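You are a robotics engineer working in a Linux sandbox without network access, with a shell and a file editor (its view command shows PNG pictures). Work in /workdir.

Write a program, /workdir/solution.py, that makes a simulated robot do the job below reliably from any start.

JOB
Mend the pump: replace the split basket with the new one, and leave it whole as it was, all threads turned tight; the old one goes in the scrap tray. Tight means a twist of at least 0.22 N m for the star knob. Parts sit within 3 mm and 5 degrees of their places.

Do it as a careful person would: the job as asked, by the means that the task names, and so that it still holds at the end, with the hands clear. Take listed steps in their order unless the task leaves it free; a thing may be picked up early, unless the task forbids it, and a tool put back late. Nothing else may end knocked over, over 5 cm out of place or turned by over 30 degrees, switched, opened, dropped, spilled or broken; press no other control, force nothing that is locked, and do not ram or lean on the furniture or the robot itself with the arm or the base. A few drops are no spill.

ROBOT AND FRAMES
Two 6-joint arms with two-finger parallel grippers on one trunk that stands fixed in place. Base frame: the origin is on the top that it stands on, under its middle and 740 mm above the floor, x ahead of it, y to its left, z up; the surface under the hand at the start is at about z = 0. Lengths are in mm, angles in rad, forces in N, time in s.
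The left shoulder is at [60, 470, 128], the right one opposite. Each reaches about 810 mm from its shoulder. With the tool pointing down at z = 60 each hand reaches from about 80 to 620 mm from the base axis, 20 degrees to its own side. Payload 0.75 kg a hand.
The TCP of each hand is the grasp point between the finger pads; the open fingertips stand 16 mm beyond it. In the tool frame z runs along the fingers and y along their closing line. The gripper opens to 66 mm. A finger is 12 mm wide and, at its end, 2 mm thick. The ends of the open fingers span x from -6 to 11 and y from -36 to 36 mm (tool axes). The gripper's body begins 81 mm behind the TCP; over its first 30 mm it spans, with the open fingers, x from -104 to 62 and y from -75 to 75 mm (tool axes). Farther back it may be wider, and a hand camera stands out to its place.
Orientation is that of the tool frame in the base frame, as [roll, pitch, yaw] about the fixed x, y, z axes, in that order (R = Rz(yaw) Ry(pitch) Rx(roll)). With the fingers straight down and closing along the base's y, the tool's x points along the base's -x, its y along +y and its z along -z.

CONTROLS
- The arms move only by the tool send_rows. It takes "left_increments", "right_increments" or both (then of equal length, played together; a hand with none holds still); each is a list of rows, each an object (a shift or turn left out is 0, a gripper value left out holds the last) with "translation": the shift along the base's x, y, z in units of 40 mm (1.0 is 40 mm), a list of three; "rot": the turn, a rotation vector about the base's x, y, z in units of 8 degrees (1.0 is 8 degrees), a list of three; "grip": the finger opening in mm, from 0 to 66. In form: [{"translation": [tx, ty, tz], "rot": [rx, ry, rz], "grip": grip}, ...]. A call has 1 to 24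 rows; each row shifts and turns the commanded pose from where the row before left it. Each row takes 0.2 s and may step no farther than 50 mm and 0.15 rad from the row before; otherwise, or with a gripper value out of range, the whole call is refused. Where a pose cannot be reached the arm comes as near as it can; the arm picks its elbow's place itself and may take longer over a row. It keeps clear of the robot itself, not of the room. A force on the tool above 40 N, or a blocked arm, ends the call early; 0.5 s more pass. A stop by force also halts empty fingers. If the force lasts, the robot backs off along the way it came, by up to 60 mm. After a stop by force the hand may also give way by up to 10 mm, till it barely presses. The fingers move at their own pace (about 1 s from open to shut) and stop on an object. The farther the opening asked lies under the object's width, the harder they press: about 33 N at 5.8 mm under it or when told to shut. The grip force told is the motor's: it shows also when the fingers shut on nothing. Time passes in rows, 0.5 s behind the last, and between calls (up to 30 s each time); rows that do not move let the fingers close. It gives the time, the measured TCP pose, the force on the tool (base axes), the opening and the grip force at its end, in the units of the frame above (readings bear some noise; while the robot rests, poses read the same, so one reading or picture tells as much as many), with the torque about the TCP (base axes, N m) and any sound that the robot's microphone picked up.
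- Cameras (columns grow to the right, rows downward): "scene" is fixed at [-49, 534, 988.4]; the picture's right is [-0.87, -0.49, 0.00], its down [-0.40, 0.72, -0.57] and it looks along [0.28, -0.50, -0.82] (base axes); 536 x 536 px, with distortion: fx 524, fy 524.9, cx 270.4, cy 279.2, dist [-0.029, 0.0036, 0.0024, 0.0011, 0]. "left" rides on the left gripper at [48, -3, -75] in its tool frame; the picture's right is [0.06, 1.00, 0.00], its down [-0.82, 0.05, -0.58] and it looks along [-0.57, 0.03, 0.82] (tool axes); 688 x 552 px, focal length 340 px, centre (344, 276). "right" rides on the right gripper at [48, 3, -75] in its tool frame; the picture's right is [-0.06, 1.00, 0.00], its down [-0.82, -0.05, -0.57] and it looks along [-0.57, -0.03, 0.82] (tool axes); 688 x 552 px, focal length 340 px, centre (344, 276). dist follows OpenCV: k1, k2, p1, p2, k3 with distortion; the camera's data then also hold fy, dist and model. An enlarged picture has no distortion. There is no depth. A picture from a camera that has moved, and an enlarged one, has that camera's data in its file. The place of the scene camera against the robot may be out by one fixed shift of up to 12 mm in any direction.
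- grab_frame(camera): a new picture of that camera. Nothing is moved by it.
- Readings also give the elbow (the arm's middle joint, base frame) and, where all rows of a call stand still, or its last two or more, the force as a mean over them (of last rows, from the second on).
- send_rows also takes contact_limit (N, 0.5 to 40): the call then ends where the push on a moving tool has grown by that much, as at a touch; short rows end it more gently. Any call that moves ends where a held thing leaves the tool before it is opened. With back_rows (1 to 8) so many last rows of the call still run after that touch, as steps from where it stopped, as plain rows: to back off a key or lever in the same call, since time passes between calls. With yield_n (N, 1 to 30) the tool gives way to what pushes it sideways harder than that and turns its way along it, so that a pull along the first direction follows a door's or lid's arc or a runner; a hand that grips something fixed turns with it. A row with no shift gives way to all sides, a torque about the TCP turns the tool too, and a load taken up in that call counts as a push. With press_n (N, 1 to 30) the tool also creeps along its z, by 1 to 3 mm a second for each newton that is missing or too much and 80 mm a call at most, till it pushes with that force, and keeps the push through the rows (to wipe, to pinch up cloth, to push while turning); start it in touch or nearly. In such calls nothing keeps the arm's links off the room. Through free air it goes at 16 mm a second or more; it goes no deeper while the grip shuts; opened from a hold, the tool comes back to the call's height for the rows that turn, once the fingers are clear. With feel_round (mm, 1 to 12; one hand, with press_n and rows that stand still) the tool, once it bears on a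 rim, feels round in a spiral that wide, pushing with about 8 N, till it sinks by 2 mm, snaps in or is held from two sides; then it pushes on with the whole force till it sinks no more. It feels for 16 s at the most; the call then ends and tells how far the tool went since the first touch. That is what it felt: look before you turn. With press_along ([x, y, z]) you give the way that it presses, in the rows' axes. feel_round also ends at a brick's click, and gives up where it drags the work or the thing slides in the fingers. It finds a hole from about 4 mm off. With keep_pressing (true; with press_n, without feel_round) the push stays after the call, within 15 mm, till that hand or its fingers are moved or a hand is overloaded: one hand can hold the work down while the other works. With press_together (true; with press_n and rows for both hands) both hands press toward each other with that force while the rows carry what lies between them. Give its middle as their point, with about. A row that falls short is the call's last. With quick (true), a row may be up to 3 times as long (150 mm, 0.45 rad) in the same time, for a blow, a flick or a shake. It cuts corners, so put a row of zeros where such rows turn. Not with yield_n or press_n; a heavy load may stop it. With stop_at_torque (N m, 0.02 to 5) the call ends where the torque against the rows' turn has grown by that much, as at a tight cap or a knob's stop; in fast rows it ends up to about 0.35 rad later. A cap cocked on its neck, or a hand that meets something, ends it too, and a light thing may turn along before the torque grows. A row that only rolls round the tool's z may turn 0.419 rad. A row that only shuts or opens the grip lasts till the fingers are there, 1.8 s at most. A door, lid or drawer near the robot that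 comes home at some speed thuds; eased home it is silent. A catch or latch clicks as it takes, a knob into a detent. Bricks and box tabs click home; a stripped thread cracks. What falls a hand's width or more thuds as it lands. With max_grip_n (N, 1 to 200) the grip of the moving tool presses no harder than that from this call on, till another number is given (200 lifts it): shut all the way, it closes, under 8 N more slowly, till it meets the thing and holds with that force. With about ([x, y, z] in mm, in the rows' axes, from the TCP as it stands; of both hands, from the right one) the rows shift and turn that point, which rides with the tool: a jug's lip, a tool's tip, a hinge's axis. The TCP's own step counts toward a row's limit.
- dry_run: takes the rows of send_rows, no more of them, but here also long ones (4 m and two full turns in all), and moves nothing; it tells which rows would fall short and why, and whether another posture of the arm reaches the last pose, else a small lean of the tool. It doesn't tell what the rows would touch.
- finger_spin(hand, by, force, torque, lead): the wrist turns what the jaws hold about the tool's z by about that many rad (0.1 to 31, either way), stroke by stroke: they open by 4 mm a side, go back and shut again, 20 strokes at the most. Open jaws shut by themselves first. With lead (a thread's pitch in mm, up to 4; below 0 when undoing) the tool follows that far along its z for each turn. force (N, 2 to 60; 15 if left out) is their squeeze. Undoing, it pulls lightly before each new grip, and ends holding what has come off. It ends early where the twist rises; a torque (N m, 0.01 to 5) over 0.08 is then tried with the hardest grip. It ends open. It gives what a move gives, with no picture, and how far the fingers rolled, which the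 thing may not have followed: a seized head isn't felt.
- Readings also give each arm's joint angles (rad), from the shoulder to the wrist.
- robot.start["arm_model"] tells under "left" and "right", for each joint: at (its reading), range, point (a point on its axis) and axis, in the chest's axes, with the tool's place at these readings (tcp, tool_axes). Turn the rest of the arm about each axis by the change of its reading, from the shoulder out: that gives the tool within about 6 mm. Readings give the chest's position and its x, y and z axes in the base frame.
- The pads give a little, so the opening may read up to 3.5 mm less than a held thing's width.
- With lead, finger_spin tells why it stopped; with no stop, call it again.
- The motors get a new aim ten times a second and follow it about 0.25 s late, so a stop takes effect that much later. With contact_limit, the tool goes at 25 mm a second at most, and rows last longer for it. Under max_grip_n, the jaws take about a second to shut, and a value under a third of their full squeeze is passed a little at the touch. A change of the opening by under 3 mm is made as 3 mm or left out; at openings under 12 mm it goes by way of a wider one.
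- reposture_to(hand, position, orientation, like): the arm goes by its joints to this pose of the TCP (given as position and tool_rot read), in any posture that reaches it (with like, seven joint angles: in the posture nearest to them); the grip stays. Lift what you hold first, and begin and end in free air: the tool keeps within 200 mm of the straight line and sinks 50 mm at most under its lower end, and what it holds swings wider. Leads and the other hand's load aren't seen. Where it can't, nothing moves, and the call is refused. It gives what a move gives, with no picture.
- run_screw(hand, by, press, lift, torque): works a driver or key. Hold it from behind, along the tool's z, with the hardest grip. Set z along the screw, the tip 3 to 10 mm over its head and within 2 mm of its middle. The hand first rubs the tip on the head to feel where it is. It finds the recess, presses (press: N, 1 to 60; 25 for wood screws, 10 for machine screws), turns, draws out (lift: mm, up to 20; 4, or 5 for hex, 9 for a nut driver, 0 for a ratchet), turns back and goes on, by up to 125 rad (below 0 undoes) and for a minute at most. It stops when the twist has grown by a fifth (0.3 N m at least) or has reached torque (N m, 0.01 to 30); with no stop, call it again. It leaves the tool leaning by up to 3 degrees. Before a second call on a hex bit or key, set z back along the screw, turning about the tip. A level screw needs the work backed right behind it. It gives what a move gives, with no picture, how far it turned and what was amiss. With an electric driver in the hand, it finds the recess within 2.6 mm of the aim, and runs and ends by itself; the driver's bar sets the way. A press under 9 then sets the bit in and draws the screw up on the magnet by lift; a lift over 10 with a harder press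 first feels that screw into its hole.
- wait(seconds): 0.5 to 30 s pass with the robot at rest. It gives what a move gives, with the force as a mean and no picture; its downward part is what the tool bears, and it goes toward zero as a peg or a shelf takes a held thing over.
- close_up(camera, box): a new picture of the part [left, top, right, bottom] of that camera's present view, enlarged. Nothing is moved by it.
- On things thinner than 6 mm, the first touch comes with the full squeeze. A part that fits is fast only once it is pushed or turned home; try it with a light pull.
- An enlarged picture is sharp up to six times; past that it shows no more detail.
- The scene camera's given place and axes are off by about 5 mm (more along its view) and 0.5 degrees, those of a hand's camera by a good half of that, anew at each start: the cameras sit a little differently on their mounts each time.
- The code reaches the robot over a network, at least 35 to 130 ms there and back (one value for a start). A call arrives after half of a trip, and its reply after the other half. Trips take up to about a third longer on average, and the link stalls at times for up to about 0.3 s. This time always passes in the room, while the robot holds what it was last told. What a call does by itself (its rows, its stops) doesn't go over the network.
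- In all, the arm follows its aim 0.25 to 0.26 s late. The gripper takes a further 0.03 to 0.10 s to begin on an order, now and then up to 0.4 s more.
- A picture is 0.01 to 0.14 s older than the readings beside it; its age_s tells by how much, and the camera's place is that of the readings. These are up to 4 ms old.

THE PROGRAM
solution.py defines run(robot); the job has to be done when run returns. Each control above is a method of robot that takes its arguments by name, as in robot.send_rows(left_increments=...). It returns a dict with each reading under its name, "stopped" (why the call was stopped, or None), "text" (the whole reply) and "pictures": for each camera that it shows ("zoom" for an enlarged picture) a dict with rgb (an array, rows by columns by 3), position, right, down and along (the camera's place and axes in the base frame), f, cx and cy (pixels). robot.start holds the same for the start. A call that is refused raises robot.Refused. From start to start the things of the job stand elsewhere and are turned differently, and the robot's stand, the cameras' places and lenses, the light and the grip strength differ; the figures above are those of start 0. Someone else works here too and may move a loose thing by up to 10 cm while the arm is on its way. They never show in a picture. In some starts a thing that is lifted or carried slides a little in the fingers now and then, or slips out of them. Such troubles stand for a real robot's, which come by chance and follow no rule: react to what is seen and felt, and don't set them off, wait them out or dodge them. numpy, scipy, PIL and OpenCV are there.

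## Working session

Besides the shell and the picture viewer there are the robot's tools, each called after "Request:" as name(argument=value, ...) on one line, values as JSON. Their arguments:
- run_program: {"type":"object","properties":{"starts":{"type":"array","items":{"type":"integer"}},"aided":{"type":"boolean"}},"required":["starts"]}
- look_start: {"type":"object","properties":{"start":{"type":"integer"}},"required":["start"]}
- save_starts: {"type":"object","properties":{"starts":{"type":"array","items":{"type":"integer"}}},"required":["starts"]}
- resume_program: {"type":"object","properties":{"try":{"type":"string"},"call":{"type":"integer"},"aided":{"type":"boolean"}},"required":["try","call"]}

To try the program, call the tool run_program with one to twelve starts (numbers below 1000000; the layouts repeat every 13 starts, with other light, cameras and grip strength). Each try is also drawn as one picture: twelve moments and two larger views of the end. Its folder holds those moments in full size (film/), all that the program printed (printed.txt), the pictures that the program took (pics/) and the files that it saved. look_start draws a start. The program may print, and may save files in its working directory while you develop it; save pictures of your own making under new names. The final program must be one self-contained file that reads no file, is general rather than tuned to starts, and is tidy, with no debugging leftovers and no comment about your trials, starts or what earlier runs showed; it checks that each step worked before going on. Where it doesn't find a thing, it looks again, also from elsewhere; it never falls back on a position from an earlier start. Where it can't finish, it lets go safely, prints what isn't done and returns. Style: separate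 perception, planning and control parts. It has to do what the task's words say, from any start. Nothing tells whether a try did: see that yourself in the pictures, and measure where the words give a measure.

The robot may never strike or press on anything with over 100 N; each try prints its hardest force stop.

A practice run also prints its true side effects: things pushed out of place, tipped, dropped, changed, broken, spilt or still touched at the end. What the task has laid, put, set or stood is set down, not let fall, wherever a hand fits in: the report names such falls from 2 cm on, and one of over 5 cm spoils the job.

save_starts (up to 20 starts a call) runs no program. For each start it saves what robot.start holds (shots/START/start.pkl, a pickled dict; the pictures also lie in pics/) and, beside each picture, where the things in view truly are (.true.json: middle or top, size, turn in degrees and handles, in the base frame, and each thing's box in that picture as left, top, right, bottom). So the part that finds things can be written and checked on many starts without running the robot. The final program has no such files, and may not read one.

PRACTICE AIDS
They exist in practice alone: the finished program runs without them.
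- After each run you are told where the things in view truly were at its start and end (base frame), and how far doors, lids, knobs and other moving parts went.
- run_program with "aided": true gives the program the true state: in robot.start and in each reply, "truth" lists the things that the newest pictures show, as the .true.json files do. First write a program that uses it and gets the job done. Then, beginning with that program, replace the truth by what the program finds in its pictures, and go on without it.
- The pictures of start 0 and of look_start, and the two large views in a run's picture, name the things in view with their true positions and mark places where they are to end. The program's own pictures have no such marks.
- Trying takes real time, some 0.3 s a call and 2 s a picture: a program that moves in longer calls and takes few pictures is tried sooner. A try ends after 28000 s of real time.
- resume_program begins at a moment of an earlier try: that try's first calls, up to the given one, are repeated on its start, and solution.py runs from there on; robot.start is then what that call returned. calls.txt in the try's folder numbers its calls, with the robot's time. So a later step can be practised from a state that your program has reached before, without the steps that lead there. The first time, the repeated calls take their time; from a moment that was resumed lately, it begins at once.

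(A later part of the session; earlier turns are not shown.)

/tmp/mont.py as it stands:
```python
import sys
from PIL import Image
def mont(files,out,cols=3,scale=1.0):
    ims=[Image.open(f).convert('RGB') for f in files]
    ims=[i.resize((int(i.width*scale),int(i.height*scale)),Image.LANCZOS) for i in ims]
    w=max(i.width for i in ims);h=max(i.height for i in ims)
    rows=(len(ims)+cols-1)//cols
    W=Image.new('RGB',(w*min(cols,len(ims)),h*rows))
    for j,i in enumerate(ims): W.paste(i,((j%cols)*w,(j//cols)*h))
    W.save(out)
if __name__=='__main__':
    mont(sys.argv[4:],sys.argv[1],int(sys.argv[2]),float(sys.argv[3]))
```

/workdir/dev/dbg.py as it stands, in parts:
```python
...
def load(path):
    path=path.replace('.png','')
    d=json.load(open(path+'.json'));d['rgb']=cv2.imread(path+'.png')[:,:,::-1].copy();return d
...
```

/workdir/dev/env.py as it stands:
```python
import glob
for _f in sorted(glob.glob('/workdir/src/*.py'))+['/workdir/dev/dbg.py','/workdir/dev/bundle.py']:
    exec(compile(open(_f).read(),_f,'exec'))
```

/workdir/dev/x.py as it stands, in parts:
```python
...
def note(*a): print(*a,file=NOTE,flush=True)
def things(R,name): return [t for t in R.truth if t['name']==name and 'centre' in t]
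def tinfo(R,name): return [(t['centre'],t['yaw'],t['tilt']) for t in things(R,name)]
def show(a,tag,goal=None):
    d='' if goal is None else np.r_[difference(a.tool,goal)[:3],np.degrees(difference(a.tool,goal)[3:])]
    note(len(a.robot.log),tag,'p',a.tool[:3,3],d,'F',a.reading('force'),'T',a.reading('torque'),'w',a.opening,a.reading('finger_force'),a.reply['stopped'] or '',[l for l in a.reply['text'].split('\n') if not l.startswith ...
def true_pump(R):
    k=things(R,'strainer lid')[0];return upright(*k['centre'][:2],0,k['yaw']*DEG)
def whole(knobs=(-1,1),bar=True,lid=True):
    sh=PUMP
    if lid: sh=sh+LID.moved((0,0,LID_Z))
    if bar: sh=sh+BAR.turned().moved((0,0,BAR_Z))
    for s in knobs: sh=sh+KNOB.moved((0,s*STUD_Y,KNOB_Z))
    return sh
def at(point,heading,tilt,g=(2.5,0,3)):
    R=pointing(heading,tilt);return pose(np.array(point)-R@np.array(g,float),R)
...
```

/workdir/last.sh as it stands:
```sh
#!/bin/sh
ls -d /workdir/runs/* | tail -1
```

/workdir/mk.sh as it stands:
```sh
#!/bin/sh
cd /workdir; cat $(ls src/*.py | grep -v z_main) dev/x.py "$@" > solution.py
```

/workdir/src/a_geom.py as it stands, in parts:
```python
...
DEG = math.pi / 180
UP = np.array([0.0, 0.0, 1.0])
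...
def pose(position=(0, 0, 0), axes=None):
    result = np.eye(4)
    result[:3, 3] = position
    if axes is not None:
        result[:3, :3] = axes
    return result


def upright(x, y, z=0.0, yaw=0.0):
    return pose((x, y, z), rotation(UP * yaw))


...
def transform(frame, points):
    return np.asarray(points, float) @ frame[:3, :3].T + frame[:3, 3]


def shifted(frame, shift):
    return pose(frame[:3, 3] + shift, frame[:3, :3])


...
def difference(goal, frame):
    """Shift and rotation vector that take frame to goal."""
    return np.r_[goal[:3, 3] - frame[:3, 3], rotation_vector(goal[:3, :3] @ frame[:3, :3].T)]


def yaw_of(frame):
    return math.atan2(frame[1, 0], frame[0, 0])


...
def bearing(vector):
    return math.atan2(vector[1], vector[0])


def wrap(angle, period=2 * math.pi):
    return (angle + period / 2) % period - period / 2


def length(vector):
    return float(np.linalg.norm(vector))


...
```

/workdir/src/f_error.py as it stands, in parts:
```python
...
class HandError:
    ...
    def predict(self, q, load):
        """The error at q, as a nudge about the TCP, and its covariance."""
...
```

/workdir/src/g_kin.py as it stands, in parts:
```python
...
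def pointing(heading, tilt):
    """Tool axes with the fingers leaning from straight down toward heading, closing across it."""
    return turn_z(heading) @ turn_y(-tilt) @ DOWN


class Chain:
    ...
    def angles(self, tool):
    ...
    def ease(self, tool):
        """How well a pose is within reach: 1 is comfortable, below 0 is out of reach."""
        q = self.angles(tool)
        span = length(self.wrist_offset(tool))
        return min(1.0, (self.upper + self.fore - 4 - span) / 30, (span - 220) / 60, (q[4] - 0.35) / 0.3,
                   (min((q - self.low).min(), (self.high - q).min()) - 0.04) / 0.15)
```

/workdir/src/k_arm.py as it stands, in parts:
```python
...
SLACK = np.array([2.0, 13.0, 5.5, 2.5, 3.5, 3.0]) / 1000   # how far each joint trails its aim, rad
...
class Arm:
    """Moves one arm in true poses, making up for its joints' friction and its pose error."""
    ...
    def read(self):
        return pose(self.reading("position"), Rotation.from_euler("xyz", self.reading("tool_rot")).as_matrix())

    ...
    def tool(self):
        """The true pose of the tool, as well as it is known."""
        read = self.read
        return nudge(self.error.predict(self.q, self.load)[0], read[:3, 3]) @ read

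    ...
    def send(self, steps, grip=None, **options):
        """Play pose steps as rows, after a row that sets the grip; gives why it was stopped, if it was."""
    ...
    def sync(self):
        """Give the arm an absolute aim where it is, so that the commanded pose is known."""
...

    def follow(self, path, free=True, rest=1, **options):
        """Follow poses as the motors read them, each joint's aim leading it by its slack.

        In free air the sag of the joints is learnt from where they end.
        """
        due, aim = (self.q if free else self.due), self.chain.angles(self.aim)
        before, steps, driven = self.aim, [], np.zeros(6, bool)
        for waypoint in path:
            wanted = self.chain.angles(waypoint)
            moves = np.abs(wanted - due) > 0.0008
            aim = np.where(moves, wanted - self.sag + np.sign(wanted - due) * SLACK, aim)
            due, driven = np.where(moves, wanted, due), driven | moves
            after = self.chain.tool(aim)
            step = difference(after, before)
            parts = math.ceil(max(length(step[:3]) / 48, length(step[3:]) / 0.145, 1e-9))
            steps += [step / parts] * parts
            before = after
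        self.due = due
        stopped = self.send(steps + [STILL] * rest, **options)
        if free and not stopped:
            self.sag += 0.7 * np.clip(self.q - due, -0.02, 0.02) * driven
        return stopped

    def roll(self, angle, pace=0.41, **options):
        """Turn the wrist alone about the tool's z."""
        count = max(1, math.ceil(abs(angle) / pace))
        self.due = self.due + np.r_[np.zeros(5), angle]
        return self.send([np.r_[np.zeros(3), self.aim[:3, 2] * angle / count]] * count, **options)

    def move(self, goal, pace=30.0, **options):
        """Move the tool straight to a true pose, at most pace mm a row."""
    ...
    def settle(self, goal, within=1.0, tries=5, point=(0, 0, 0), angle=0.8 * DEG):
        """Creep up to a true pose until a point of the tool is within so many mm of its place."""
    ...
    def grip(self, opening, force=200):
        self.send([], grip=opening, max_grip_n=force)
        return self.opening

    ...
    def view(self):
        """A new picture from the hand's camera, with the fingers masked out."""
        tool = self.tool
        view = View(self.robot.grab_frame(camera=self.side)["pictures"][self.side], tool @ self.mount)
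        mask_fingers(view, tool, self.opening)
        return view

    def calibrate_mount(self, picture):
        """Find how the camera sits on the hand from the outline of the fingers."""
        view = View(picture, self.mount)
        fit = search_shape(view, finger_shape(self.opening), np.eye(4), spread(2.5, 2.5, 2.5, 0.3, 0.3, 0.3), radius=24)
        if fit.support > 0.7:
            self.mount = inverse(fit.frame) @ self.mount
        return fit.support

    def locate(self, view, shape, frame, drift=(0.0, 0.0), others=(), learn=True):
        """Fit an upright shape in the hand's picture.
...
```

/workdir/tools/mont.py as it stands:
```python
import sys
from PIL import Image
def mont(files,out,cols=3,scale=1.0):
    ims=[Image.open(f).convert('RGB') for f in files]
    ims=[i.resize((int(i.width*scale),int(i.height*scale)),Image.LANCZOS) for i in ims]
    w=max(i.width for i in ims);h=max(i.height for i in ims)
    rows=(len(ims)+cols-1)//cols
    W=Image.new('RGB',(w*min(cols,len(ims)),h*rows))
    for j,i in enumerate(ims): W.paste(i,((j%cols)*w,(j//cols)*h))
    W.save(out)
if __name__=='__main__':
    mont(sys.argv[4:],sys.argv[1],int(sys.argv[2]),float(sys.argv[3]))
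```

```bash
cd /workdir
python - <<'EOF'
import re
p='/workdir/src/k_arm.py';s=open(p).read()
old=s[s.index("    def follow("):s.index("    def roll(")]
new='''    def follow(self, path, free=True, rest=1, **options):
        """Follow poses as the motors read them, each joint's aim leading it by its slack.

        The lead is taken out at the end, or the joints would creep on. In free air their
        sag is learnt from where they end.
        """
        due = self.q if free else self.due
        aims, lead = [], np.zeros(6)
        for waypoint in path:
            wanted = self.chain.angles(waypoint)
            moves = np.abs(wanted - due) > 0.0008
            lead = np.where(moves, np.sign(wanted - due) * SLACK, lead)
            due = np.where(moves, wanted, due)
            aims.append(due - self.sag + lead)
        before, steps = self.aim, []
        for aim in aims + aims[-1:] * rest + [due - self.sag]:
            after = self.chain.tool(aim)
            step = difference(after, before)
            parts = math.ceil(max(length(step[:3]) / 48, length(step[3:]) / 0.145, 1e-9))
            steps += [step / parts] * parts
            before = after
        self.due = due
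        stopped = self.send(steps, **options)
        if free and not stopped:
            self.sag += 0.7 * np.clip(self.q - due, -0.02, 0.02) * (lead != 0)
        return stopped

'''
open(p,'w').write(s.replace(old,new))
EOF
cat >> dev/x.py <<'EOF'
def cam_at(point,heading,tilt,dist,row=170):
    """tool pose from which the camera sees point at that picture row"""
    R=pointing(heading,tilt);ang=35*DEG+math.atan((276-row)/340)
    return pose(np.array(point)-R@(np.array([48,0,-75])+dist*np.array([-math.sin(ang),0,math.cos(ang)])),R)
def keep(name,obj):
    pickle.dump(obj,open(name+'.pkl','wb'))
EOF
cat > dev/e9.py <<'EOF'
def main(R):
    a=Arm(R,'left');note('mount',a.calibrate_mount(R.start['pictures']['left']));a.sync()
    b=Arm(R,'right');note('mount',b.calibrate_mount(R.start['pictures']['right']));b.sync()
    F=true_pump(R);G=(0,0,5);shots=[]
    def look(arm,sh,tag):
        v=arm.view();f=None
        if sh is not None:
            f=arm.locate(v,sh,F)[1];note(tag,'fit',round(f.support,2),f.count,arm.error.predict(arm.q,0)[0]*[1,1,1,57,57,57])
        shots.append((tag,len(R.log),arm.side,arm.tool,arm.mount,arm.opening,f and f.frame));keep('shots',shots)
    head=bearing(F[:3,3]-a.chain.shoulder);hb=bearing(F[:3,3]-b.chain.shoulder)
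    a.move(cam_at(transform(F,(0,0,200)),head,-10*DEG,280));look(a,whole(),'far')
    b.move(at((300,-330,400),hb,0));b.move(cam_at(transform(F,(0,0,200)),hb,0,330));look(b,whole(),'far b')
    N=np.array(things(R,'new basket')[0]['centre']);hn=bearing(N-b.chain.shoulder)
    b.move(at((300,-330,400),hb,0))
    for dh,t,d,row in((0,0,260,170),(50,0,200,170),(-50,0,200,170),(0,-25,170,200),(50,-25,130,200),(0,25,220,200)):
        g=cam_at(N+UP*50,hn+dh*DEG,t*DEG,d,row)
        if b.chain.ease(g)>0:b.move(g);look(b,None,'basket')
    b.move(at((300,-400,400),hb,0))
    left=[-1,1]
    for s,park in((1,(380,330)),(-1,(380,410))):
        K=transform(F,(0,84*s,244));head=bearing(K-a.chain.shoulder);roll=upright(0,0,0,2.7)
        a.grip(54);g=at(K+UP*45,head,0,G);a.move(g);a.roll(2.7);a.move(g@roll);show(a,'hover',g@roll);look(a,whole(left),'hover')
        g=at(K,head,0,G)@roll;a.move(g,pace=8);show(a,'down',g)
        for i in range(3):
            if a.settle(g,.8,1):break
            show(a,'settle',g)
        for n in range(8):
            st=a.roll(-5.4 if n<7 else -2.7,grip=0,max_grip_n=20 if n==0 else 8)
            if st: show(a,'stroke');return
            if n==7:break
            a.roll(5.4,grip=54)
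            K=K+UP*1.07;g=at(K,head,0,G)@roll;show(a,'back',g);a.settle(g,1.5,2)
        note(tinfo(R,'star knob'));look(a,None,'knob held')
        for i in range(3):
            a.move(shifted(a.tool,UP*5),pace=5,free=False);show(a,'lift');note(tinfo(R,'star knob'))
        a.grip(0,20);a.move(shifted(a.tool,UP*40));left.remove(s);look(a,whole(left),'knob lifted')
        hp=bearing(np.r_[park,0]-a.chain.shoulder)
        a.move(at((*park,300),hp,0,G));g=at((*park,21+12),hp,0,G);a.move(g);show(a,'over park',g);look(a,None,'knob over table')
        for i in range(5):
            g=shifted(g,-UP*4);a.move(g,pace=4,free=False);show(a,'set',g);note(tinfo(R,'star knob'))
        a.grip(54);a.move(shifted(a.tool,UP*50));look(a,None,'knob parked');a.move(at((*park,330),hp,0,G))
    for dh,t,d,row,y in((0,-15,170,200,84),(0,-15,170,200,-84),(50,10,170,200,84)):
        P=transform(F,(0,y,223));a.move(cam_at(P,bearing(P-a.chain.shoulder)+dh*DEG,t*DEG,d,row));look(a,whole([]),'bar')
    hbar=yaw_of(F)+math.pi/2;head=bearing(F[:3,3]-a.chain.shoulder);hbar=head+wrap(hbar-head,math.pi)
    G=(2.5,0,13);g=at(transform(F,(0,0,209+3)),hbar,0,G:=(2.5,0,16));a.grip(46)
    a.move(shifted(g,UP*50));look(a,whole([]),'bar hover');a.move(g,pace=8);a.settle(g,.8);show(a,'bar',g);a.grip(0,30);show(a,'bar grip',g)
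    for i in range(4):
        g=shifted(g,UP*5);a.move(g,pace=5,free=False);show(a,'lift',g);note(tinfo(R,'clamp bar'))
    a.move(shifted(g,UP*50));look(a,whole([],False),'bar lifted')
    park=(220,330);a.move(at((*park,300),0,0,G));g=at((*park,3+12),0,0,G);a.move(g);show(a,'over park',g);look(a,None,'bar over table')
    for i in range(5):
        g=shifted(g,-UP*4);a.move(g,pace=4,free=False);show(a,'set',g);note(tinfo(R,'clamp bar'))
    a.grip(54);a.move(shifted(a.tool,UP*80));look(a,None,'bar parked');a.move(at((*park,330),0,0,G))
    for dh,t,d,row,y in((0,-15,170,200,84),(0,-15,170,200,-84),(50,10,170,200,84),(0,-25,200,200,0)):
        P=transform(F,(0,y,223));a.move(cam_at(P,bearing(P-a.chain.shoulder)+dh*DEG,t*DEG,d,row));look(a,whole([],False),'lid')
    G=(2.5,0,7);g=at(transform(F,(0,0,200)),head,0,G);a.move(shifted(g,UP*50));look(a,whole([],False),'lid hover')
    a.move(g,pace=8);a.settle(g,.8);show(a,'lid',g);a.grip(0,30);show(a,'lid grip',g)
    for i in range(5):
        g=shifted(g,UP*5);a.move(g,pace=5,free=False);show(a,'lift',g);note(tinfo(R,'strainer lid'))
    a.move(shifted(g,UP*80));look(a,whole([],False,False),'lid lifted')
    b.move(cam_at(transform(F,(0,0,230)),hb,20*DEG,330));look(b,whole([],False,False),'lid from b');b.move(at((300,-400,400),hb,0))
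    park=(330,540);a.move(at((*park,320),0,0,G));g=at((*park,42+12),0,0,G);a.move(g);show(a,'over park',g);look(a,None,'lid over table')
    for i in range(5):
        g=shifted(g,-UP*4);a.move(g,pace=4,free=False);show(a,'set',g);note(tinfo(R,'strainer lid'))
    a.grip(54);a.move(shifted(a.tool,UP*80));look(a,None,'lid parked');a.move(at((*park,330),0,0,G))
    for dh,t,d,row in((0,0,260,170),(50,0,200,170),(-50,0,200,170),(0,-25,200,200),(50,-25,180,200)):
        P=transform(F,(0,0,180));a.move(cam_at(P,head+dh*DEG,t*DEG,d,row));look(a,whole([],False,False),'pot')
    a.robot=b.robot=None;keep('state',(a,b,F))
EOF
./mk.sh dev/e9.py
```

```text
(no output)
```

Request:
run_program(starts=[1], aided=true)

```text
start 1: the program crashed; ended at 417 s after 203 calls; force stops 0; side effects: none; picture: runs/012_start1/film.png
truly, at the start (base frame, mm): pool pump middle [179.0, 27.0, 117.0], turned -92.0 degrees; new basket middle [367.0, -331.0, 64.0], turned -114.0 degrees; strainer lid middle [183.0, 100.0, 184.0], turned -92.0 degrees; clamp bar middle [183.0, 100.0, 216.0], turned -2.0 degrees; star knob middle [99.0, 103.0, 237.0], turned -92.0 degrees; star knob middle [266.0, 96.0, 237.0], turned -92.0 degrees; split basket middle [183.0, 100.0, 117.0], turned -92.0 degrees; scrap tray top [420.0, -12.0, 4.0], turned 120.0 degrees
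truly, at the end (base frame, mm): pool pump middle [180.0, 27.0, 117.0], turned -92.0 degrees; new basket middle [367.0, -331.0, 64.0], turned -114.0 degrees; strainer lid middle [341.0, 539.0, 26.0], turned -21.0 degrees; clamp bar middle [222.0, 329.0, 7.0], turned -1.0 degrees; star knob middle [386.0, 406.0, 15.0], turned 131.0 degrees; star knob middle [382.0, 328.0, 15.0], turned 90.0 degrees; split basket middle [183.0, 100.0, 117.0], turned -92.0 degrees; scrap tray top [420.0, -12.0, 4.0], turned 120.0 degrees; scrap tray middle [420.0, -12.0, 18.0], turned 120.0 degrees
truly, parts that move: garden sliding door slides from 0 (shut) to 1250 (open) mm: 1250 at the start, 1250 to 1250 on the way, 1250 at the end
Traceback (most recent call last):
  File "solution.py", line 812, in run
    try: main(R)
         ~~~~^^^
  File "solution.py", line 887, in main
    a.robot=b.robot=None;keep('state',(a,b,F))
                         ~~~~^^^^^^^^^^^^^^^^^
  File "solution.py", line 819, in keep
    pickle.dump(obj,open(name+'.pkl','wb'))
    ~~~~~~~~~~~^^^^^^^^^^^^^^^^^^^^^^^^^^^^
_pickle.PicklingError: Can't pickle <class '<run_path>.Arm'>: import of module '<run_path>' failed
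```

```bash
cd /workdir; cat $(./last.sh)/notes.txt | cut -c1-200 | grep -v "^[0-9]* back" | sed 's/ T \[[^]]*\]//' | head -120
```

```text
mount 0.9841269841269841
mount 0.9841269841269841
far fit 0.81 400 [ 4.3  5.5  0.4  1.7 -0.   0.2]
far b fit 0.69 460 [-4.  -3.7  2.2  0.4  2.6  2.7]
23 hover p [268.4  96.4 295. ] [ 1.4 -0.6  1.  -0.2 -0.1 -0.2] F [-2.6, 4.6, -3.6] w 54.0 0.1  
hover fit 0.8 302 [ 4.5  6.6 -0.1  1.7  0.2 -0. ]
25 down p [268.2  95.2 245.3] [ 1.3 -1.8 -3.7  0.6  0.4  0.1] F [1.4, -2.3, 0.5] w 54.0 0.0  
26 settle p [267.5  96.4 245.6] [ 0.5 -0.6 -3.4  0.3  0.2 -0.1] F [1.9, -3.4, 2.8] w 54.0 0.0  
27 settle p [267.5  97.5 247.3] [ 0.5  0.5 -1.7  0.3  0.2  0.2] F [1.6, -2.3, 0.2] w 54.0 0.1  
28 settle p [267.7  97.1 250.5] [ 0.7  0.1  1.5 -0.4 -0.3 -0.1] F [2.2, -2.4, 0.9] w 54.0 0.1  
[([99.0, 103.0, 237.0], -92.0, 0), ([267.0, 97.0, 247.0], 53.0, 1)]
55 lift p [267.8  98.  263.3]  F [-0.3, 0.7, 0.2] w 39.1 5.9  
[([99.0, 103.0, 237.0], -92.0, 0), ([267.0, 97.0, 253.0], 53.0, 1)]
56 lift p [268.5  98.  268.7]  F [1.2, -2.1, 0.5] w 39.1 5.2  
[([99.0, 103.0, 237.0], -92.0, 0), ([268.0, 97.0, 258.0], 53.0, 1)]
57 lift p [268.8  98.2 274.1]  F [-1.6, 2.7, -3.2] w 39.1 6.6  
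[([99.0, 103.0, 237.0], -92.0, 0), ([268.0, 97.0, 264.0], 54.0, 1)]
knob lifted fit 0.93 169 [4.1 6.2 0.1 1.7 0.3 0. ]
62 over park p [381.1 329.3  38.5] [ 1.1 -0.7  0.5 -0.1 -0.4 -0. ] F [-1.5, 0.3, -1.0] w 38.4 17.6  
64 set p [379.4 329.9  34.8] [-0.6 -0.1  0.8 -0.  -0.1  0.3] F [1.4, -0.9, 1.5] w 38.4 17.3  
[([99.0, 103.0, 237.0], -92.0, 0), ([381.0, 327.0, 24.0], 91.0, 0)]
65 set p [379.2 331.6  30.3] [-0.8  1.6  0.3  0.2 -0.   0.1] F [-1.1, 0.4, -1.4] w 38.4 17.3  
[([99.0, 103.0, 237.0], -92.0, 0), ([380.0, 329.0, 19.0], 90.0, 1)]
66 set p [379.7 330.9  27.2] [-0.3  0.9  1.2  0.  -0.3  0.2] F [-1.6, 0.6, -0.7] w 38.4 16.5  
[([99.0, 103.0, 237.0], -92.0, 0), ([381.0, 328.0, 16.0], 90.0, 0)]
67 set p [379.1 331.2  25.6] [-0.9  1.2  3.6 -0.1 -0.1  0. ] F [-1.2, 0.2, 6.0] w 38.4 17.5  
[([99.0, 103.0, 237.0], -92.0, 0), ([381.0, 328.0, 15.0], 90.0, 0)]
68 set p [380.3 330.5  25.2] [ 0.3  0.5  7.2 -0.2 -0.5  0.1] F [-4.2, 1.2, 12.2] w 38.4 17.1  
[([99.0, 103.0, 237.0], -92.0, 0), ([382.0, 328.0, 15.0], 90.0, 0)]
76 hover p [ 99.4 102.9 296.2] [ 0.4 -0.   2.2 -0.2 -0.1  0.2] F [0.8, 3.2, -3.6] w 54.3 0.0  
hover fit 0.86 177 [ 7.   5.3  0.4  1.7 -0.6 -0.1]
78 down p [ 99.5 100.3 245. ] [ 0.4 -2.6 -4.   0.7  0.   0.1] F [0.6, -3.6, 0.8] w 54.3 0.1  
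79 settle p [ 98.9 101.7 247.9] [-0.2 -1.2 -1.1  0.1  0.1 -0.1] F [1.0, -3.3, 2.5] w 54.3 0.0  
80 settle p [ 98.7 103.6 249.3] [-0.4  0.7  0.3  0.   0.1 -0.2] F [0.4, -1.5, -1.0] w 54.3 0.1  
81 settle p [ 98.7 103.6 249.5] [-0.4  0.7  0.5  0.   0.1  0.2] F [0.3, -1.2, -1.7] w 54.3 0.1  
[([99.0, 103.0, 245.0], 57.0, 1), ([382.0, 328.0, 15.0], 90.0, 0)]
106 lift p [ 98.8 104.4 261.2]  F [-0.4, 0.0, -1.6] w 38.8 5.5  
[([99.0, 104.0, 251.0], 57.0, 1), ([382.0, 328.0, 15.0], 90.0, 0)]
107 lift p [ 98.8 104.9 266.7]  F [-0.5, 0.6, -1.2] w 38.8 5.7  
[([99.0, 104.0, 257.0], 57.0, 1), ([382.0, 328.0, 15.0], 90.0, 0)]
108 lift p [ 98.7 106.  271.3]  F [-1.0, -0.1, 0.8] w 38.8 5.4  
[([99.0, 105.0, 261.0], 57.0, 2), ([382.0, 328.0, 15.0], 90.0, 0)]
knob lifted fit 0.84 183 [ 6.9  5.2  0.   1.7 -0.4 -0.1]
113 over park p [382.7 410.4  40.1] [ 2.7  0.4  2.1  0.2 -0.2 -0.2] F [1.0, -0.3, 0.8] w 38.4 18.1  
115 set p [380.6 409.7  32.9] [ 0.6 -0.3 -1.1 -0.  -0.   0.2] F [-0.2, 0.8, -0.3] w 38.4 17.0  
[([384.0, 407.0, 23.0], 132.0, 1), ([382.0, 328.0, 15.0], 90.0, 0)]
116 set p [380.8 408.9  28.3] [ 0.8 -1.1 -1.7  0.1  0.1  0.2] F [1.6, -0.1, 0.9] w 38.4 18.2  
[([384.0, 406.0, 18.0], 132.0, 1), ([382.0, 328.0, 15.0], 90.0, 0)]
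117 set p [380.4 408.8  25. ] [ 0.4 -1.2 -1.   0.1 -0.1  0.2] F [-1.6, 0.5, 0.2] w 38.4 17.7  
[([384.0, 406.0, 15.0], 131.0, 1), ([382.0, 328.0, 15.0], 90.0, 0)]
118 set p [380.9 408.7  24.8] [ 0.9 -1.3  2.8  0.1 -0.2  0.2] F [-4.6, 1.3, 7.2] w 38.4 18.4  
[([384.0, 406.0, 15.0], 131.0, 0), ([382.0, 328.0, 15.0], 90.0, 0)]
119 set p [382.1 408.4  23.5] [ 2.1 -1.6  5.5 -0.2 -0.8  0.2] F [-4.7, 0.4, 17.9] w 38.4 17.8  
[([385.0, 406.0, 15.0], 131.0, 0), ([382.0, 328.0, 15.0], 90.0, 0)]
bar fit 0.91 140 [ 3.6  6.   1.5  1.7  0.4 -0.1]
bar fit 0.97 136 [ 6.5  5.1  1.4  1.6 -0.4 -0.2]
bar fit 0.95 203 [ 5.9  5.3 -0.   1.9 -0.3  0. ]
bar hover fit 0.96 227 [ 5.3  5.6 -0.   1.9 -0.1 -0.1]
135 bar p [185.5 100.3 227.8] [-0.   0.4 -0.2  0.   0.   0.1] F [0.5, -2.2, 0.3] w 46.4 0.1  
136 bar grip p [185.5 100.3 227.8] [-0.   0.4 -0.2  0.  -0.1  0.1] F [1.6, -2.2, -0.5] w 25.5 26.5  
137 lift p [184.9 100.6 233. ] [-0.6  0.7  0.   0.1  0.   0.1] F [-0.2, 0.7, -3.4] w 25.5 27.0  
[([182.0, 101.0, 221.0], -2.0, 0)]
138 lift p [184.9 100.8 237.2] [-0.6  0.9 -0.8 -0.   0.  -0. ] F [-0.2, -1.8, -2.7] w 25.5 27.3  
[([182.0, 101.0, 225.0], -2.0, 0)]
139 lift p [184.6 100.8 241.8] [-0.9  0.9 -1.2 -0.1  0.2 -0. ] F [-0.5, 2.4, -4.6] w 25.5 26.5  
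[([182.0, 101.0, 230.0], -2.0, 0)]
140 lift p [185.  101.  248.8] [-0.5  1.1  0.8 -0.3  0.1 -0. ] F [0.0, 2.0, -4.4] w 25.5 27.3  
[([182.0, 101.0, 237.0], -2.0, 0)]
bar lifted fit 0.62 201 [ 5.4  5.5  0.   1.8 -0.1 -0. ]
144 over park p [225.6 329.2  34.2] [ 3.1 -0.8  3.2 -0.2 -0.1  0.1] F [1.1, -0.3, -0.6] w 25.5 27.1  
146 set p [222.2 329.   26.7] [-0.3 -1.  -0.3 -0.1 -0.   0.1] F [1.3, -0.1, -1.7] w 25.5 26.5  
[([221.0, 328.0, 14.0], 0.0, 0)]
147 set p [222.  329.9  22.9] [-0.5 -0.1 -0.1 -0.1 -0.1 -0.3] F [0.1, -0.2, -0.8] w 25.5 27.4  
[([221.0, 329.0, 11.0], -1.0, 0)]
148 set p [222.1 330.1  18.9] [-0.4  0.1 -0.1 -0.1 -0.1 -0.3] F [-3.4, 2.1, 7.7] w 25.5 26.6  
[([221.0, 329.0, 7.0], -1.0, 0)]
149 set p [222.2 330.   18.5] [-0.3  0.   3.5 -0.2 -0.2 -0.3] F [-4.8, 6.8, 21.8] w 25.5 27.6  
[([221.0, 329.0, 7.0], -1.0, 0)]
150 set p [222.9 329.8  16. ] [ 0.4 -0.2  5.  -0.4 -0.6 -0.3] F [-6.6, 8.4, 20.1] w 25.5 26.9  
[([222.0, 329.0, 7.0], -1.0, 0)]
lid fit 0.93 152 [ 3.6  5.8  1.5  1.7  0.4 -0.1]
lid fit 0.93 149 [ 6.3  5.1  1.4  1.7 -0.4 -0.1]
lid fit 0.94 189 [ 5.9  5.4  0.   1.9 -0.3  0. ]
lid fit 0.95 208 [ 4.7  5.3  2.1  1.7  0.1 -0.1]
lid hover fit 0.95 155 [ 5.3  5.8 -0.1  1.8 -0.2 -0.2]
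170 lid p [183.9  96.4 206.4] [ 0.1 -1.2 -0.6 -0.2  0.1  0.1] F [0.5, 0.1, -0.3] w 53.6 0.1  
171 lid grip p [184.2  96.5 206.4] [ 0.4 -1.1 -0.6 -0.2 -0.   0.1] F [0.5, -1.6, 2.1] w 35.0 26.5  
172 lift p [183.9  97.4 209.6] [ 0.1 -0.2 -2.4 -0.  -0.   0.2] F [-0.8, 1.9, -3.9] w 35.0 26.7  
[([183.0, 102.0, 187.0], -93.0, 1)]
173 lift p [184.6  98.3 215.5] [ 0.8  0.7 -1.5  0.2  0.2  0.2] F [-1.3, 1.6, -2.0] w 35.0 27.5  
[([183.0, 103.0, 193.0], -92.0, 1)]
174 lift p [184.5  98.7 219.7] [ 0.7  1.1 -2.3  0.3  0.2  0.2] F [-0.3, 0.1, -1.5] w 35.0 27.0  
[([183.0, 103.0, 197.0], -92.0, 1)]
175 lift p [183.9  97.4 225.2] [ 0.1 -0.2 -1.8  0.3  0.2  0.2] F [-0.6, 2.8, -4.3] w 35.0 27.6  
[([183.0, 102.0, 202.0], -92.0, 1)]
176 lift p [184.   98.  228.8] [ 0.2  0.4 -3.2  0.4  0.1  0.1] F [0.7, -3.1, -0.5] w 35.0 27.4  
[([183.0, 102.0, 206.0], -92.0, 1)]
lid lifted fit 0.41 85 [ 5.2  5.7 -0.   1.8 -0.1 -0.1]
lid from b fit 0.94 116 [-3.7 -4.1  0.7  0.1  2.   2. ]
183 over park p [343.1 542.2  59.4] [10.6  2.2 -1.6 -0.2 -0.1 -0.8] F [0.5, 0.0, -2.8] w 35.0 26.2  
185 set p [337.5 540.2  54.9] [ 5.   0.2 -2.1 -0.4  0.3 -0.3] F [1.1, 0.3, -1.5] w 35.0 26.7  
[([336.0, 538.0, 32.0], -21.0, 1)]
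186 set p [338.4 540.3  51.7] [ 5.9  0.3 -1.3 -0.2 -0.1 -0.2] F [1.2, 0.6, -1.8] w 35.0 26.7  
[([337.0, 538.0, 29.0], -21.0, 2)]
187 set p [339.8 540.2  49.7] [ 7.3  0.2  0.7 -0.1 -0.3 -0.3] F [2.2, 0.5, 1.8] w 35.0 27.1  
[([339.0, 538.0, 27.0], -21.0, 2)]
188 set p [341.8 540.7  48.2] [ 9.3  0.7  3.2 -0.1 -1.1 -0.2] F [3.0, -1.1, 5.6] w 35.0 27.0  
[([340.0, 539.0, 26.0], -21.0, 0)]
189 set p [341.9 540.7  47.9] [ 9.4  0.7  6.9 -0.2 -1.  -0.2] F [-0.9, -1.3, 16.5] w 35.0 27.0  
[([341.0, 539.0, 26.0], -21.0, 0)]
pot fit 0.98 88 [ 4.4  5.4 -0.   1.8 -0.1 -0.2]
pot fit 0.94 53 [ 7.2  4.9  0.4  1.8 -0.7 -0.2]
pot fit 0.99 80 [ 3.   6.2  0.2  1.7  0.4 -0.3]
pot fit 0.99 83 [ 4.8  5.3  2.3  1.7  0.1 -0.1]
pot fit 1.0 31 [ 5.4  5.3  1.   1.6 -0.  -0.6]
```

```bash
cd /workdir; ls runs/012_start1/pics/*.png | xargs -n1 basename | tr '\n' ' '; python - <<'EOF'
import pickle
s=pickle.load(open('/workdir/runs/012_start1/shots.pkl','rb')) if 0 else None
EOF
cat > /tmp/ld.py <<'EOF'
exec(open('/workdir/dev/env.py').read())
def shots(run):
    S=pickle.load(open(run+'/shots.pkl','rb'));ps=[p for p in sorted(glob.glob(run+'/pics/*.png')) if not os.path.basename(p).startswith('000')]
    return S,ps
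EOF
python - <<'EOF'
exec(open('/tmp/ld.py').read())
S,ps=shots('/workdir/runs/012_start1')
print(len(S),len(ps))
for i,(s,p) in enumerate(zip(S,ps)):print(i,s[0],s[1],os.path.basename(p),end=' | ')
EOF
```

```text
000_left.png 000_right.png 000_scene.png 005_left.png 009_right.png 013_right.png 015_right.png 018_right.png 020_right.png 023_right.png 030_left.png 072_left.png 079_left.png 083_left.png 092_left.png 100_left.png 134_left.png 140_left.png 144_left.png 153_left.png 156_left.png 158_left.png 160_left.png 164_left.png 175_left.png 178_left.png 187_left.png 190_left.png 192_left.png 195_left.png 197_left.png 199_left.png 214_left.png 216_right.png 221_left.png 229_left.png 233_left.png 235_left.png 237_left.png 239_left.png 241_left.png 38 38
0 far 4 005_left.png | 1 far b 7 009_right.png | 2 basket 10 013_right.png | 3 basket 12 015_right.png | 4 basket 14 018_right.png | 5 basket 16 020_right.png | 6 basket 18 023_right.png | 7 hover 24 030_left.png | 8 knob held 54 072_left.png | 9 knob lifted 60 079_left.png | 10 knob over table 63 083_left.png | 11 knob parked 71 092_left.png | 12 hover 77 100_left.png | 13 knob held 105 134_left.png | 14 knob lifted 111 140_left.png | 15 knob over table 114 144_left.png | 16 knob parked 122 153_left.png | 17 bar 125 156_left.png | 18 bar 127 158_left.png | 19 bar 129 160_left.png | 20 bar hover 132 164_left.png | 21 bar lifted 142 175_left.png | 22 bar over table 145 178_left.png | 23 bar parked 153 187_left.png | 24 lid 156 190_left.png | 25 lid 158 192_left.png | 26 lid 160 195_left.png | 27 lid 162 197_left.png | 28 lid hover 164 199_left.png | 29 lid lifted 178 214_left.png | 30 lid from b 180 216_right.png | 31 lid over table 184 221_left.png | 32 lid parked 192 229_left.png | 33 pot 195 233_left.png | 34 pot 197 235_left.png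 | 35 pot 199 237_left.png | 36 pot 201 239_left.png | 37 pot 203 241_left.png | 
```

```bash
cd /workdir/runs/012_start1/pics; python ../../../tools/mont.py /tmp/a.png 3 0.75 013_right.png 015_right.png 018_right.png 020_right.png 023_right.png 216_right.png 233_left.png 239_left.png 241_left.png;  python ../../../tools/mont.py /tmp/b.png 4 0.6 072_left.png 079_left.png 092_left.png 156_left.png 164_left.png 175_left.png 187_left.png 190_left.png 199_left.png 214_left.png 221_left.png 229_left.png
```

```text
(no output)
```

View /tmp/a.png

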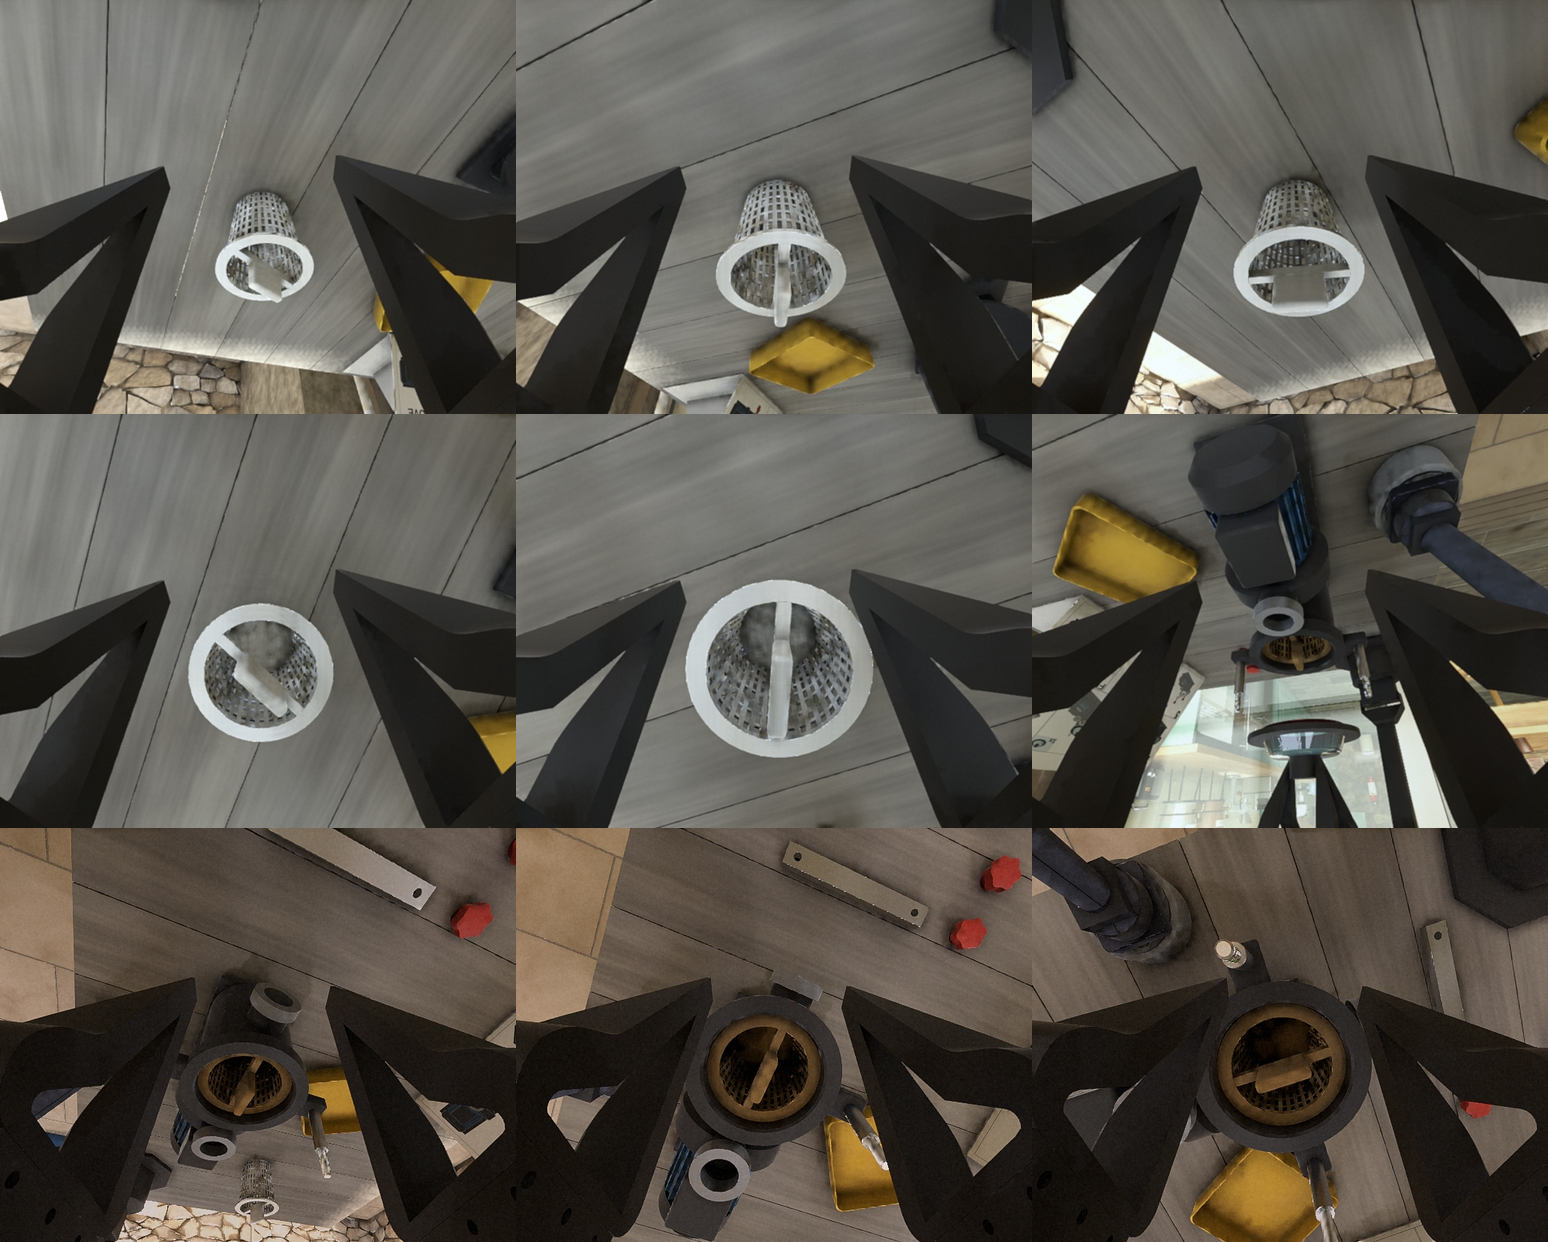

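View /tmp/b.png

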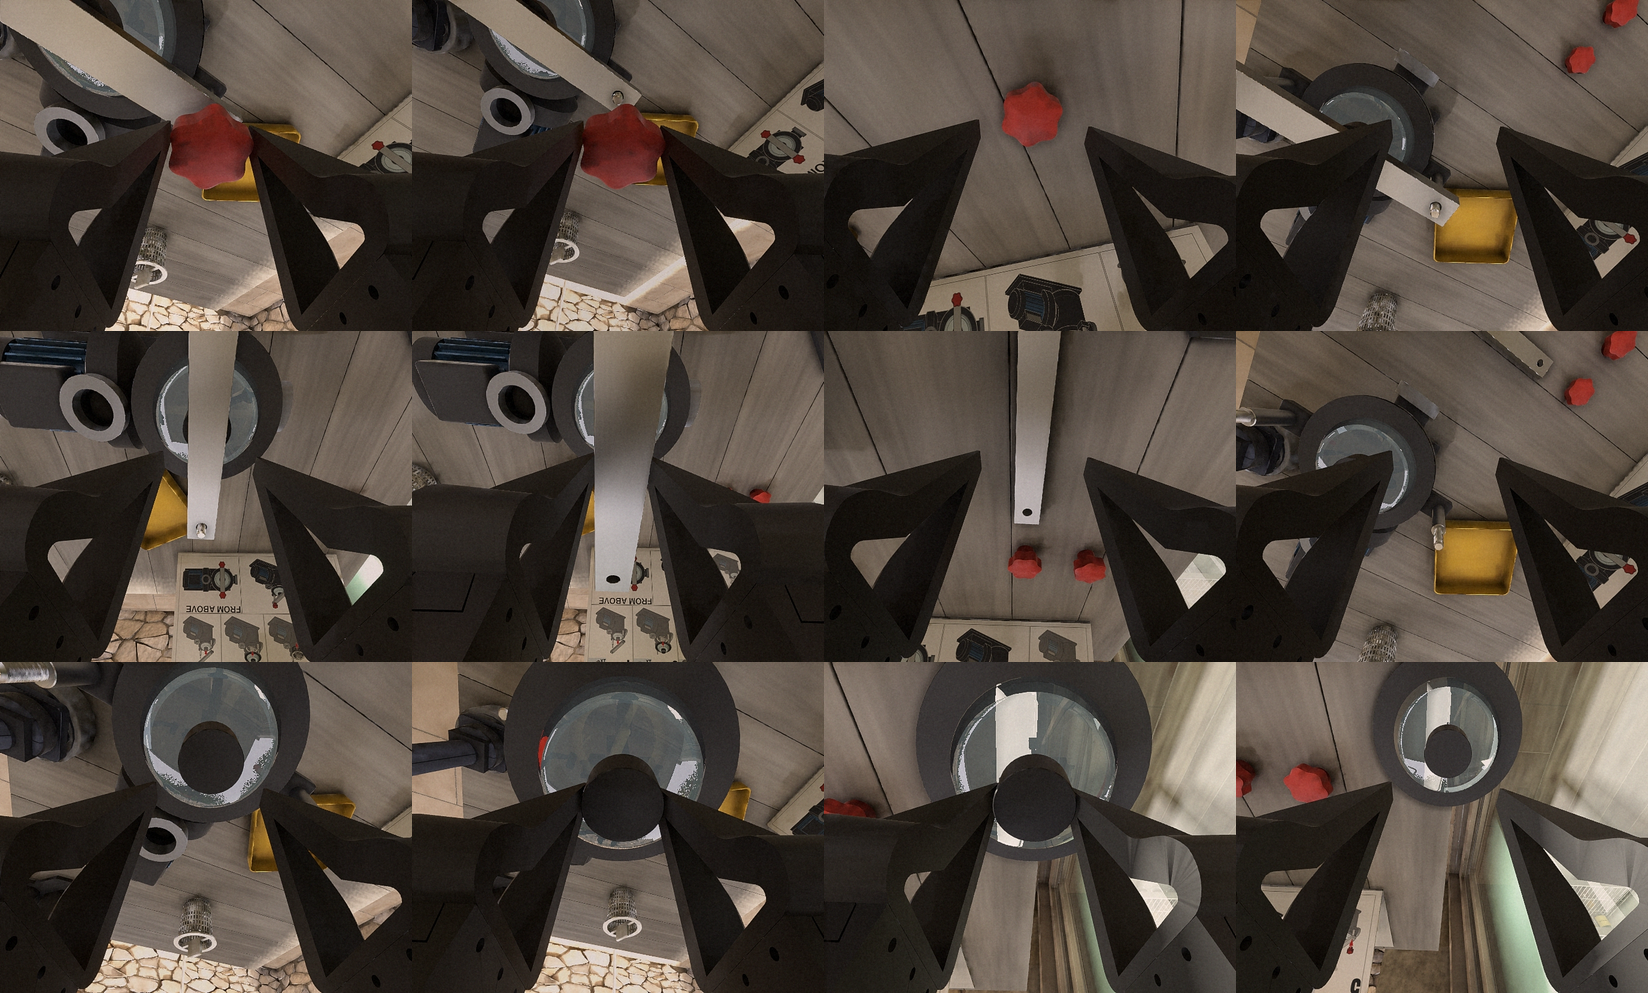

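```bash
cd /workdir; cat dev/bundle.py; cd runs/012_start1/pics; python - <<'EOF'
import cv2,numpy as np
def crop(f,x0,y0,x1,y1,s,g=1.0):
    im=cv2.imread(f)[y0:y1,x0:x1].astype(float)
    im=255*(im/255)**(1/g)
    return cv2.resize(im.astype(np.uint8),(520,520),interpolation=cv2.INTER_CUBIC)
a=[crop('015_right.png',240,220,460,440,2),crop('018_right.png',230,220,450,440,2),crop('023_right.png',220,205,480,465,2),
crop('216_right.png',250,200,510,460,2,1.6),crop('241_left.png',200,140,480,420,2,1.8),crop('233_left.png',230,190,490,450,2,1.8)]
cv2.imwrite('/tmp/a.png',np.vstack([np.hstack(a[:3]),np.hstack(a[3:])]))
EOF
```

```text
def visible_index(view,shape,frame,others=()):
    al=shape.edges_from(transform(inverse(frame),view.eye))
    vis=visible_edges(view,shape,frame,others)
    key={tuple(np.round(r[:6],5)) for r in vis}
    return np.array([i for i,r in enumerate(al) if tuple(np.round(r[:6],5)) in key],int),len(al)
def bundle(obs,make,params,free,frames,doubts,reaches=(10,7,5,4,3,3,2.5,2.5),psig=5.0):
    """obs: list of (view, frame index, extra); make(params, extra)->shape; frames: initial poses; doubts: cov"""
    params=dict(params);p0=dict(params);n=len(free);m=len(frames);ch=np.zeros((m,6))
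    for reach in reaches:
        H=np.zeros((n+6*m,n+6*m));g=np.zeros(n+6*m);stats=[]
        cache={}
        for view,k,extra in obs:
            if extra not in cache:
                cache[extra]=[make(params,extra)]+[make({**params,f:params[f]+1e-3},extra) for f in free]
            shapes=cache[extra];piv=frames[k][:3,3]
            F=nudge(ch[k],piv)@frames[k];eye=transform(inverse(F),view.eye)
            idx,N=visible_index(view,shapes[0],F)
            if len(idx)<5: stats.append((0,0));continue
            e=shapes[0].edges_from(eye)[idx];px,nm=edge_pixels(view,e,F)
            z=max(1,view.focal[0]/1200) if reach>4 else 1
            off,w=find_edges(view,px,nm,e[:,9],reach*z)
            Jm=np.zeros((len(e),n+6*m))
            for j in range(n):
                e2=shapes[j+1].edges_from(eye)
                if len(e2)==N: Jm[:,j]=((view.project(transform(F,e2[idx,:3]))[0]-px)*nm).sum(1)/1e-3
            for j in range(6):
                d=np.zeros(6);d[j]=1e-4
                Jm[:,n+6*k+j]=((view.project(transform(nudge(ch[k]+d,piv)@frames[k],e[:,:3]))[0]-px)*nm).sum(1)/1e-4
            t=w/(1+(off/(reach*z/2))**2)**2
            H+=Jm.T@(t[:,None]*Jm);g+=Jm.T@(t*off);stats.append((len(e),np.mean((w>.2)&(abs(off)<1.2))))
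        for j,f in enumerate(free): H[j,j]+=1/psig**2;g[j]-=(params[f]-p0[f])/psig**2
        for k in range(m):
            s=slice(n+6*k,n+6*k+6);P=np.linalg.inv(doubts[k]);H[s,s]+=P;g[s]-=P@ch[k]
        d=np.linalg.solve(H,g)
        for j,f in enumerate(free): params[f]+=d[j]
        ch+=d[n:].reshape(m,6)
    sd=np.sqrt(np.diag(np.linalg.inv(H)))
    print(' '.join(f'{f}={params[f]:.2f}({sd[j]:.2f})' for j,f in enumerate(free)))
    return params,[nudge(ch[k],frames[k][:3,3])@frames[k] for k in range(m)],ch,stats
def toolpose(r,side): return pose(r[side+'_position'],Rotation.from_euler('xyz',r[side+'_tool_rot']).as_matrix())
def runviews(run,side):
    """(name, picture, reply) for the hand pictures of an exploration run"""
    L=pickle.load(open(f'{run}/log.pkl','rb'));out=[]
    files=sorted(glob.glob(f'{run}/pics/*.json'))[3:];last=None
    for n,k,r,cp,cR in L:
        if side+'_position' in r:last=r
        if n in('grab_frame','close_up'):
            f=files.pop(0)[:-5]
            out.append((f,load(f),last,k['camera']))
    return out
def mount(pic,r,side):
    T=toolpose(r,side);v=View(pic)
    f=search_shape(v,finger_shape(r[side+'_gripper_width']),T,spread(2.5,2.5,2.5,.3,.3,.3),radius=24)
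    return inverse(f.frame)@v.frame,f.support
```

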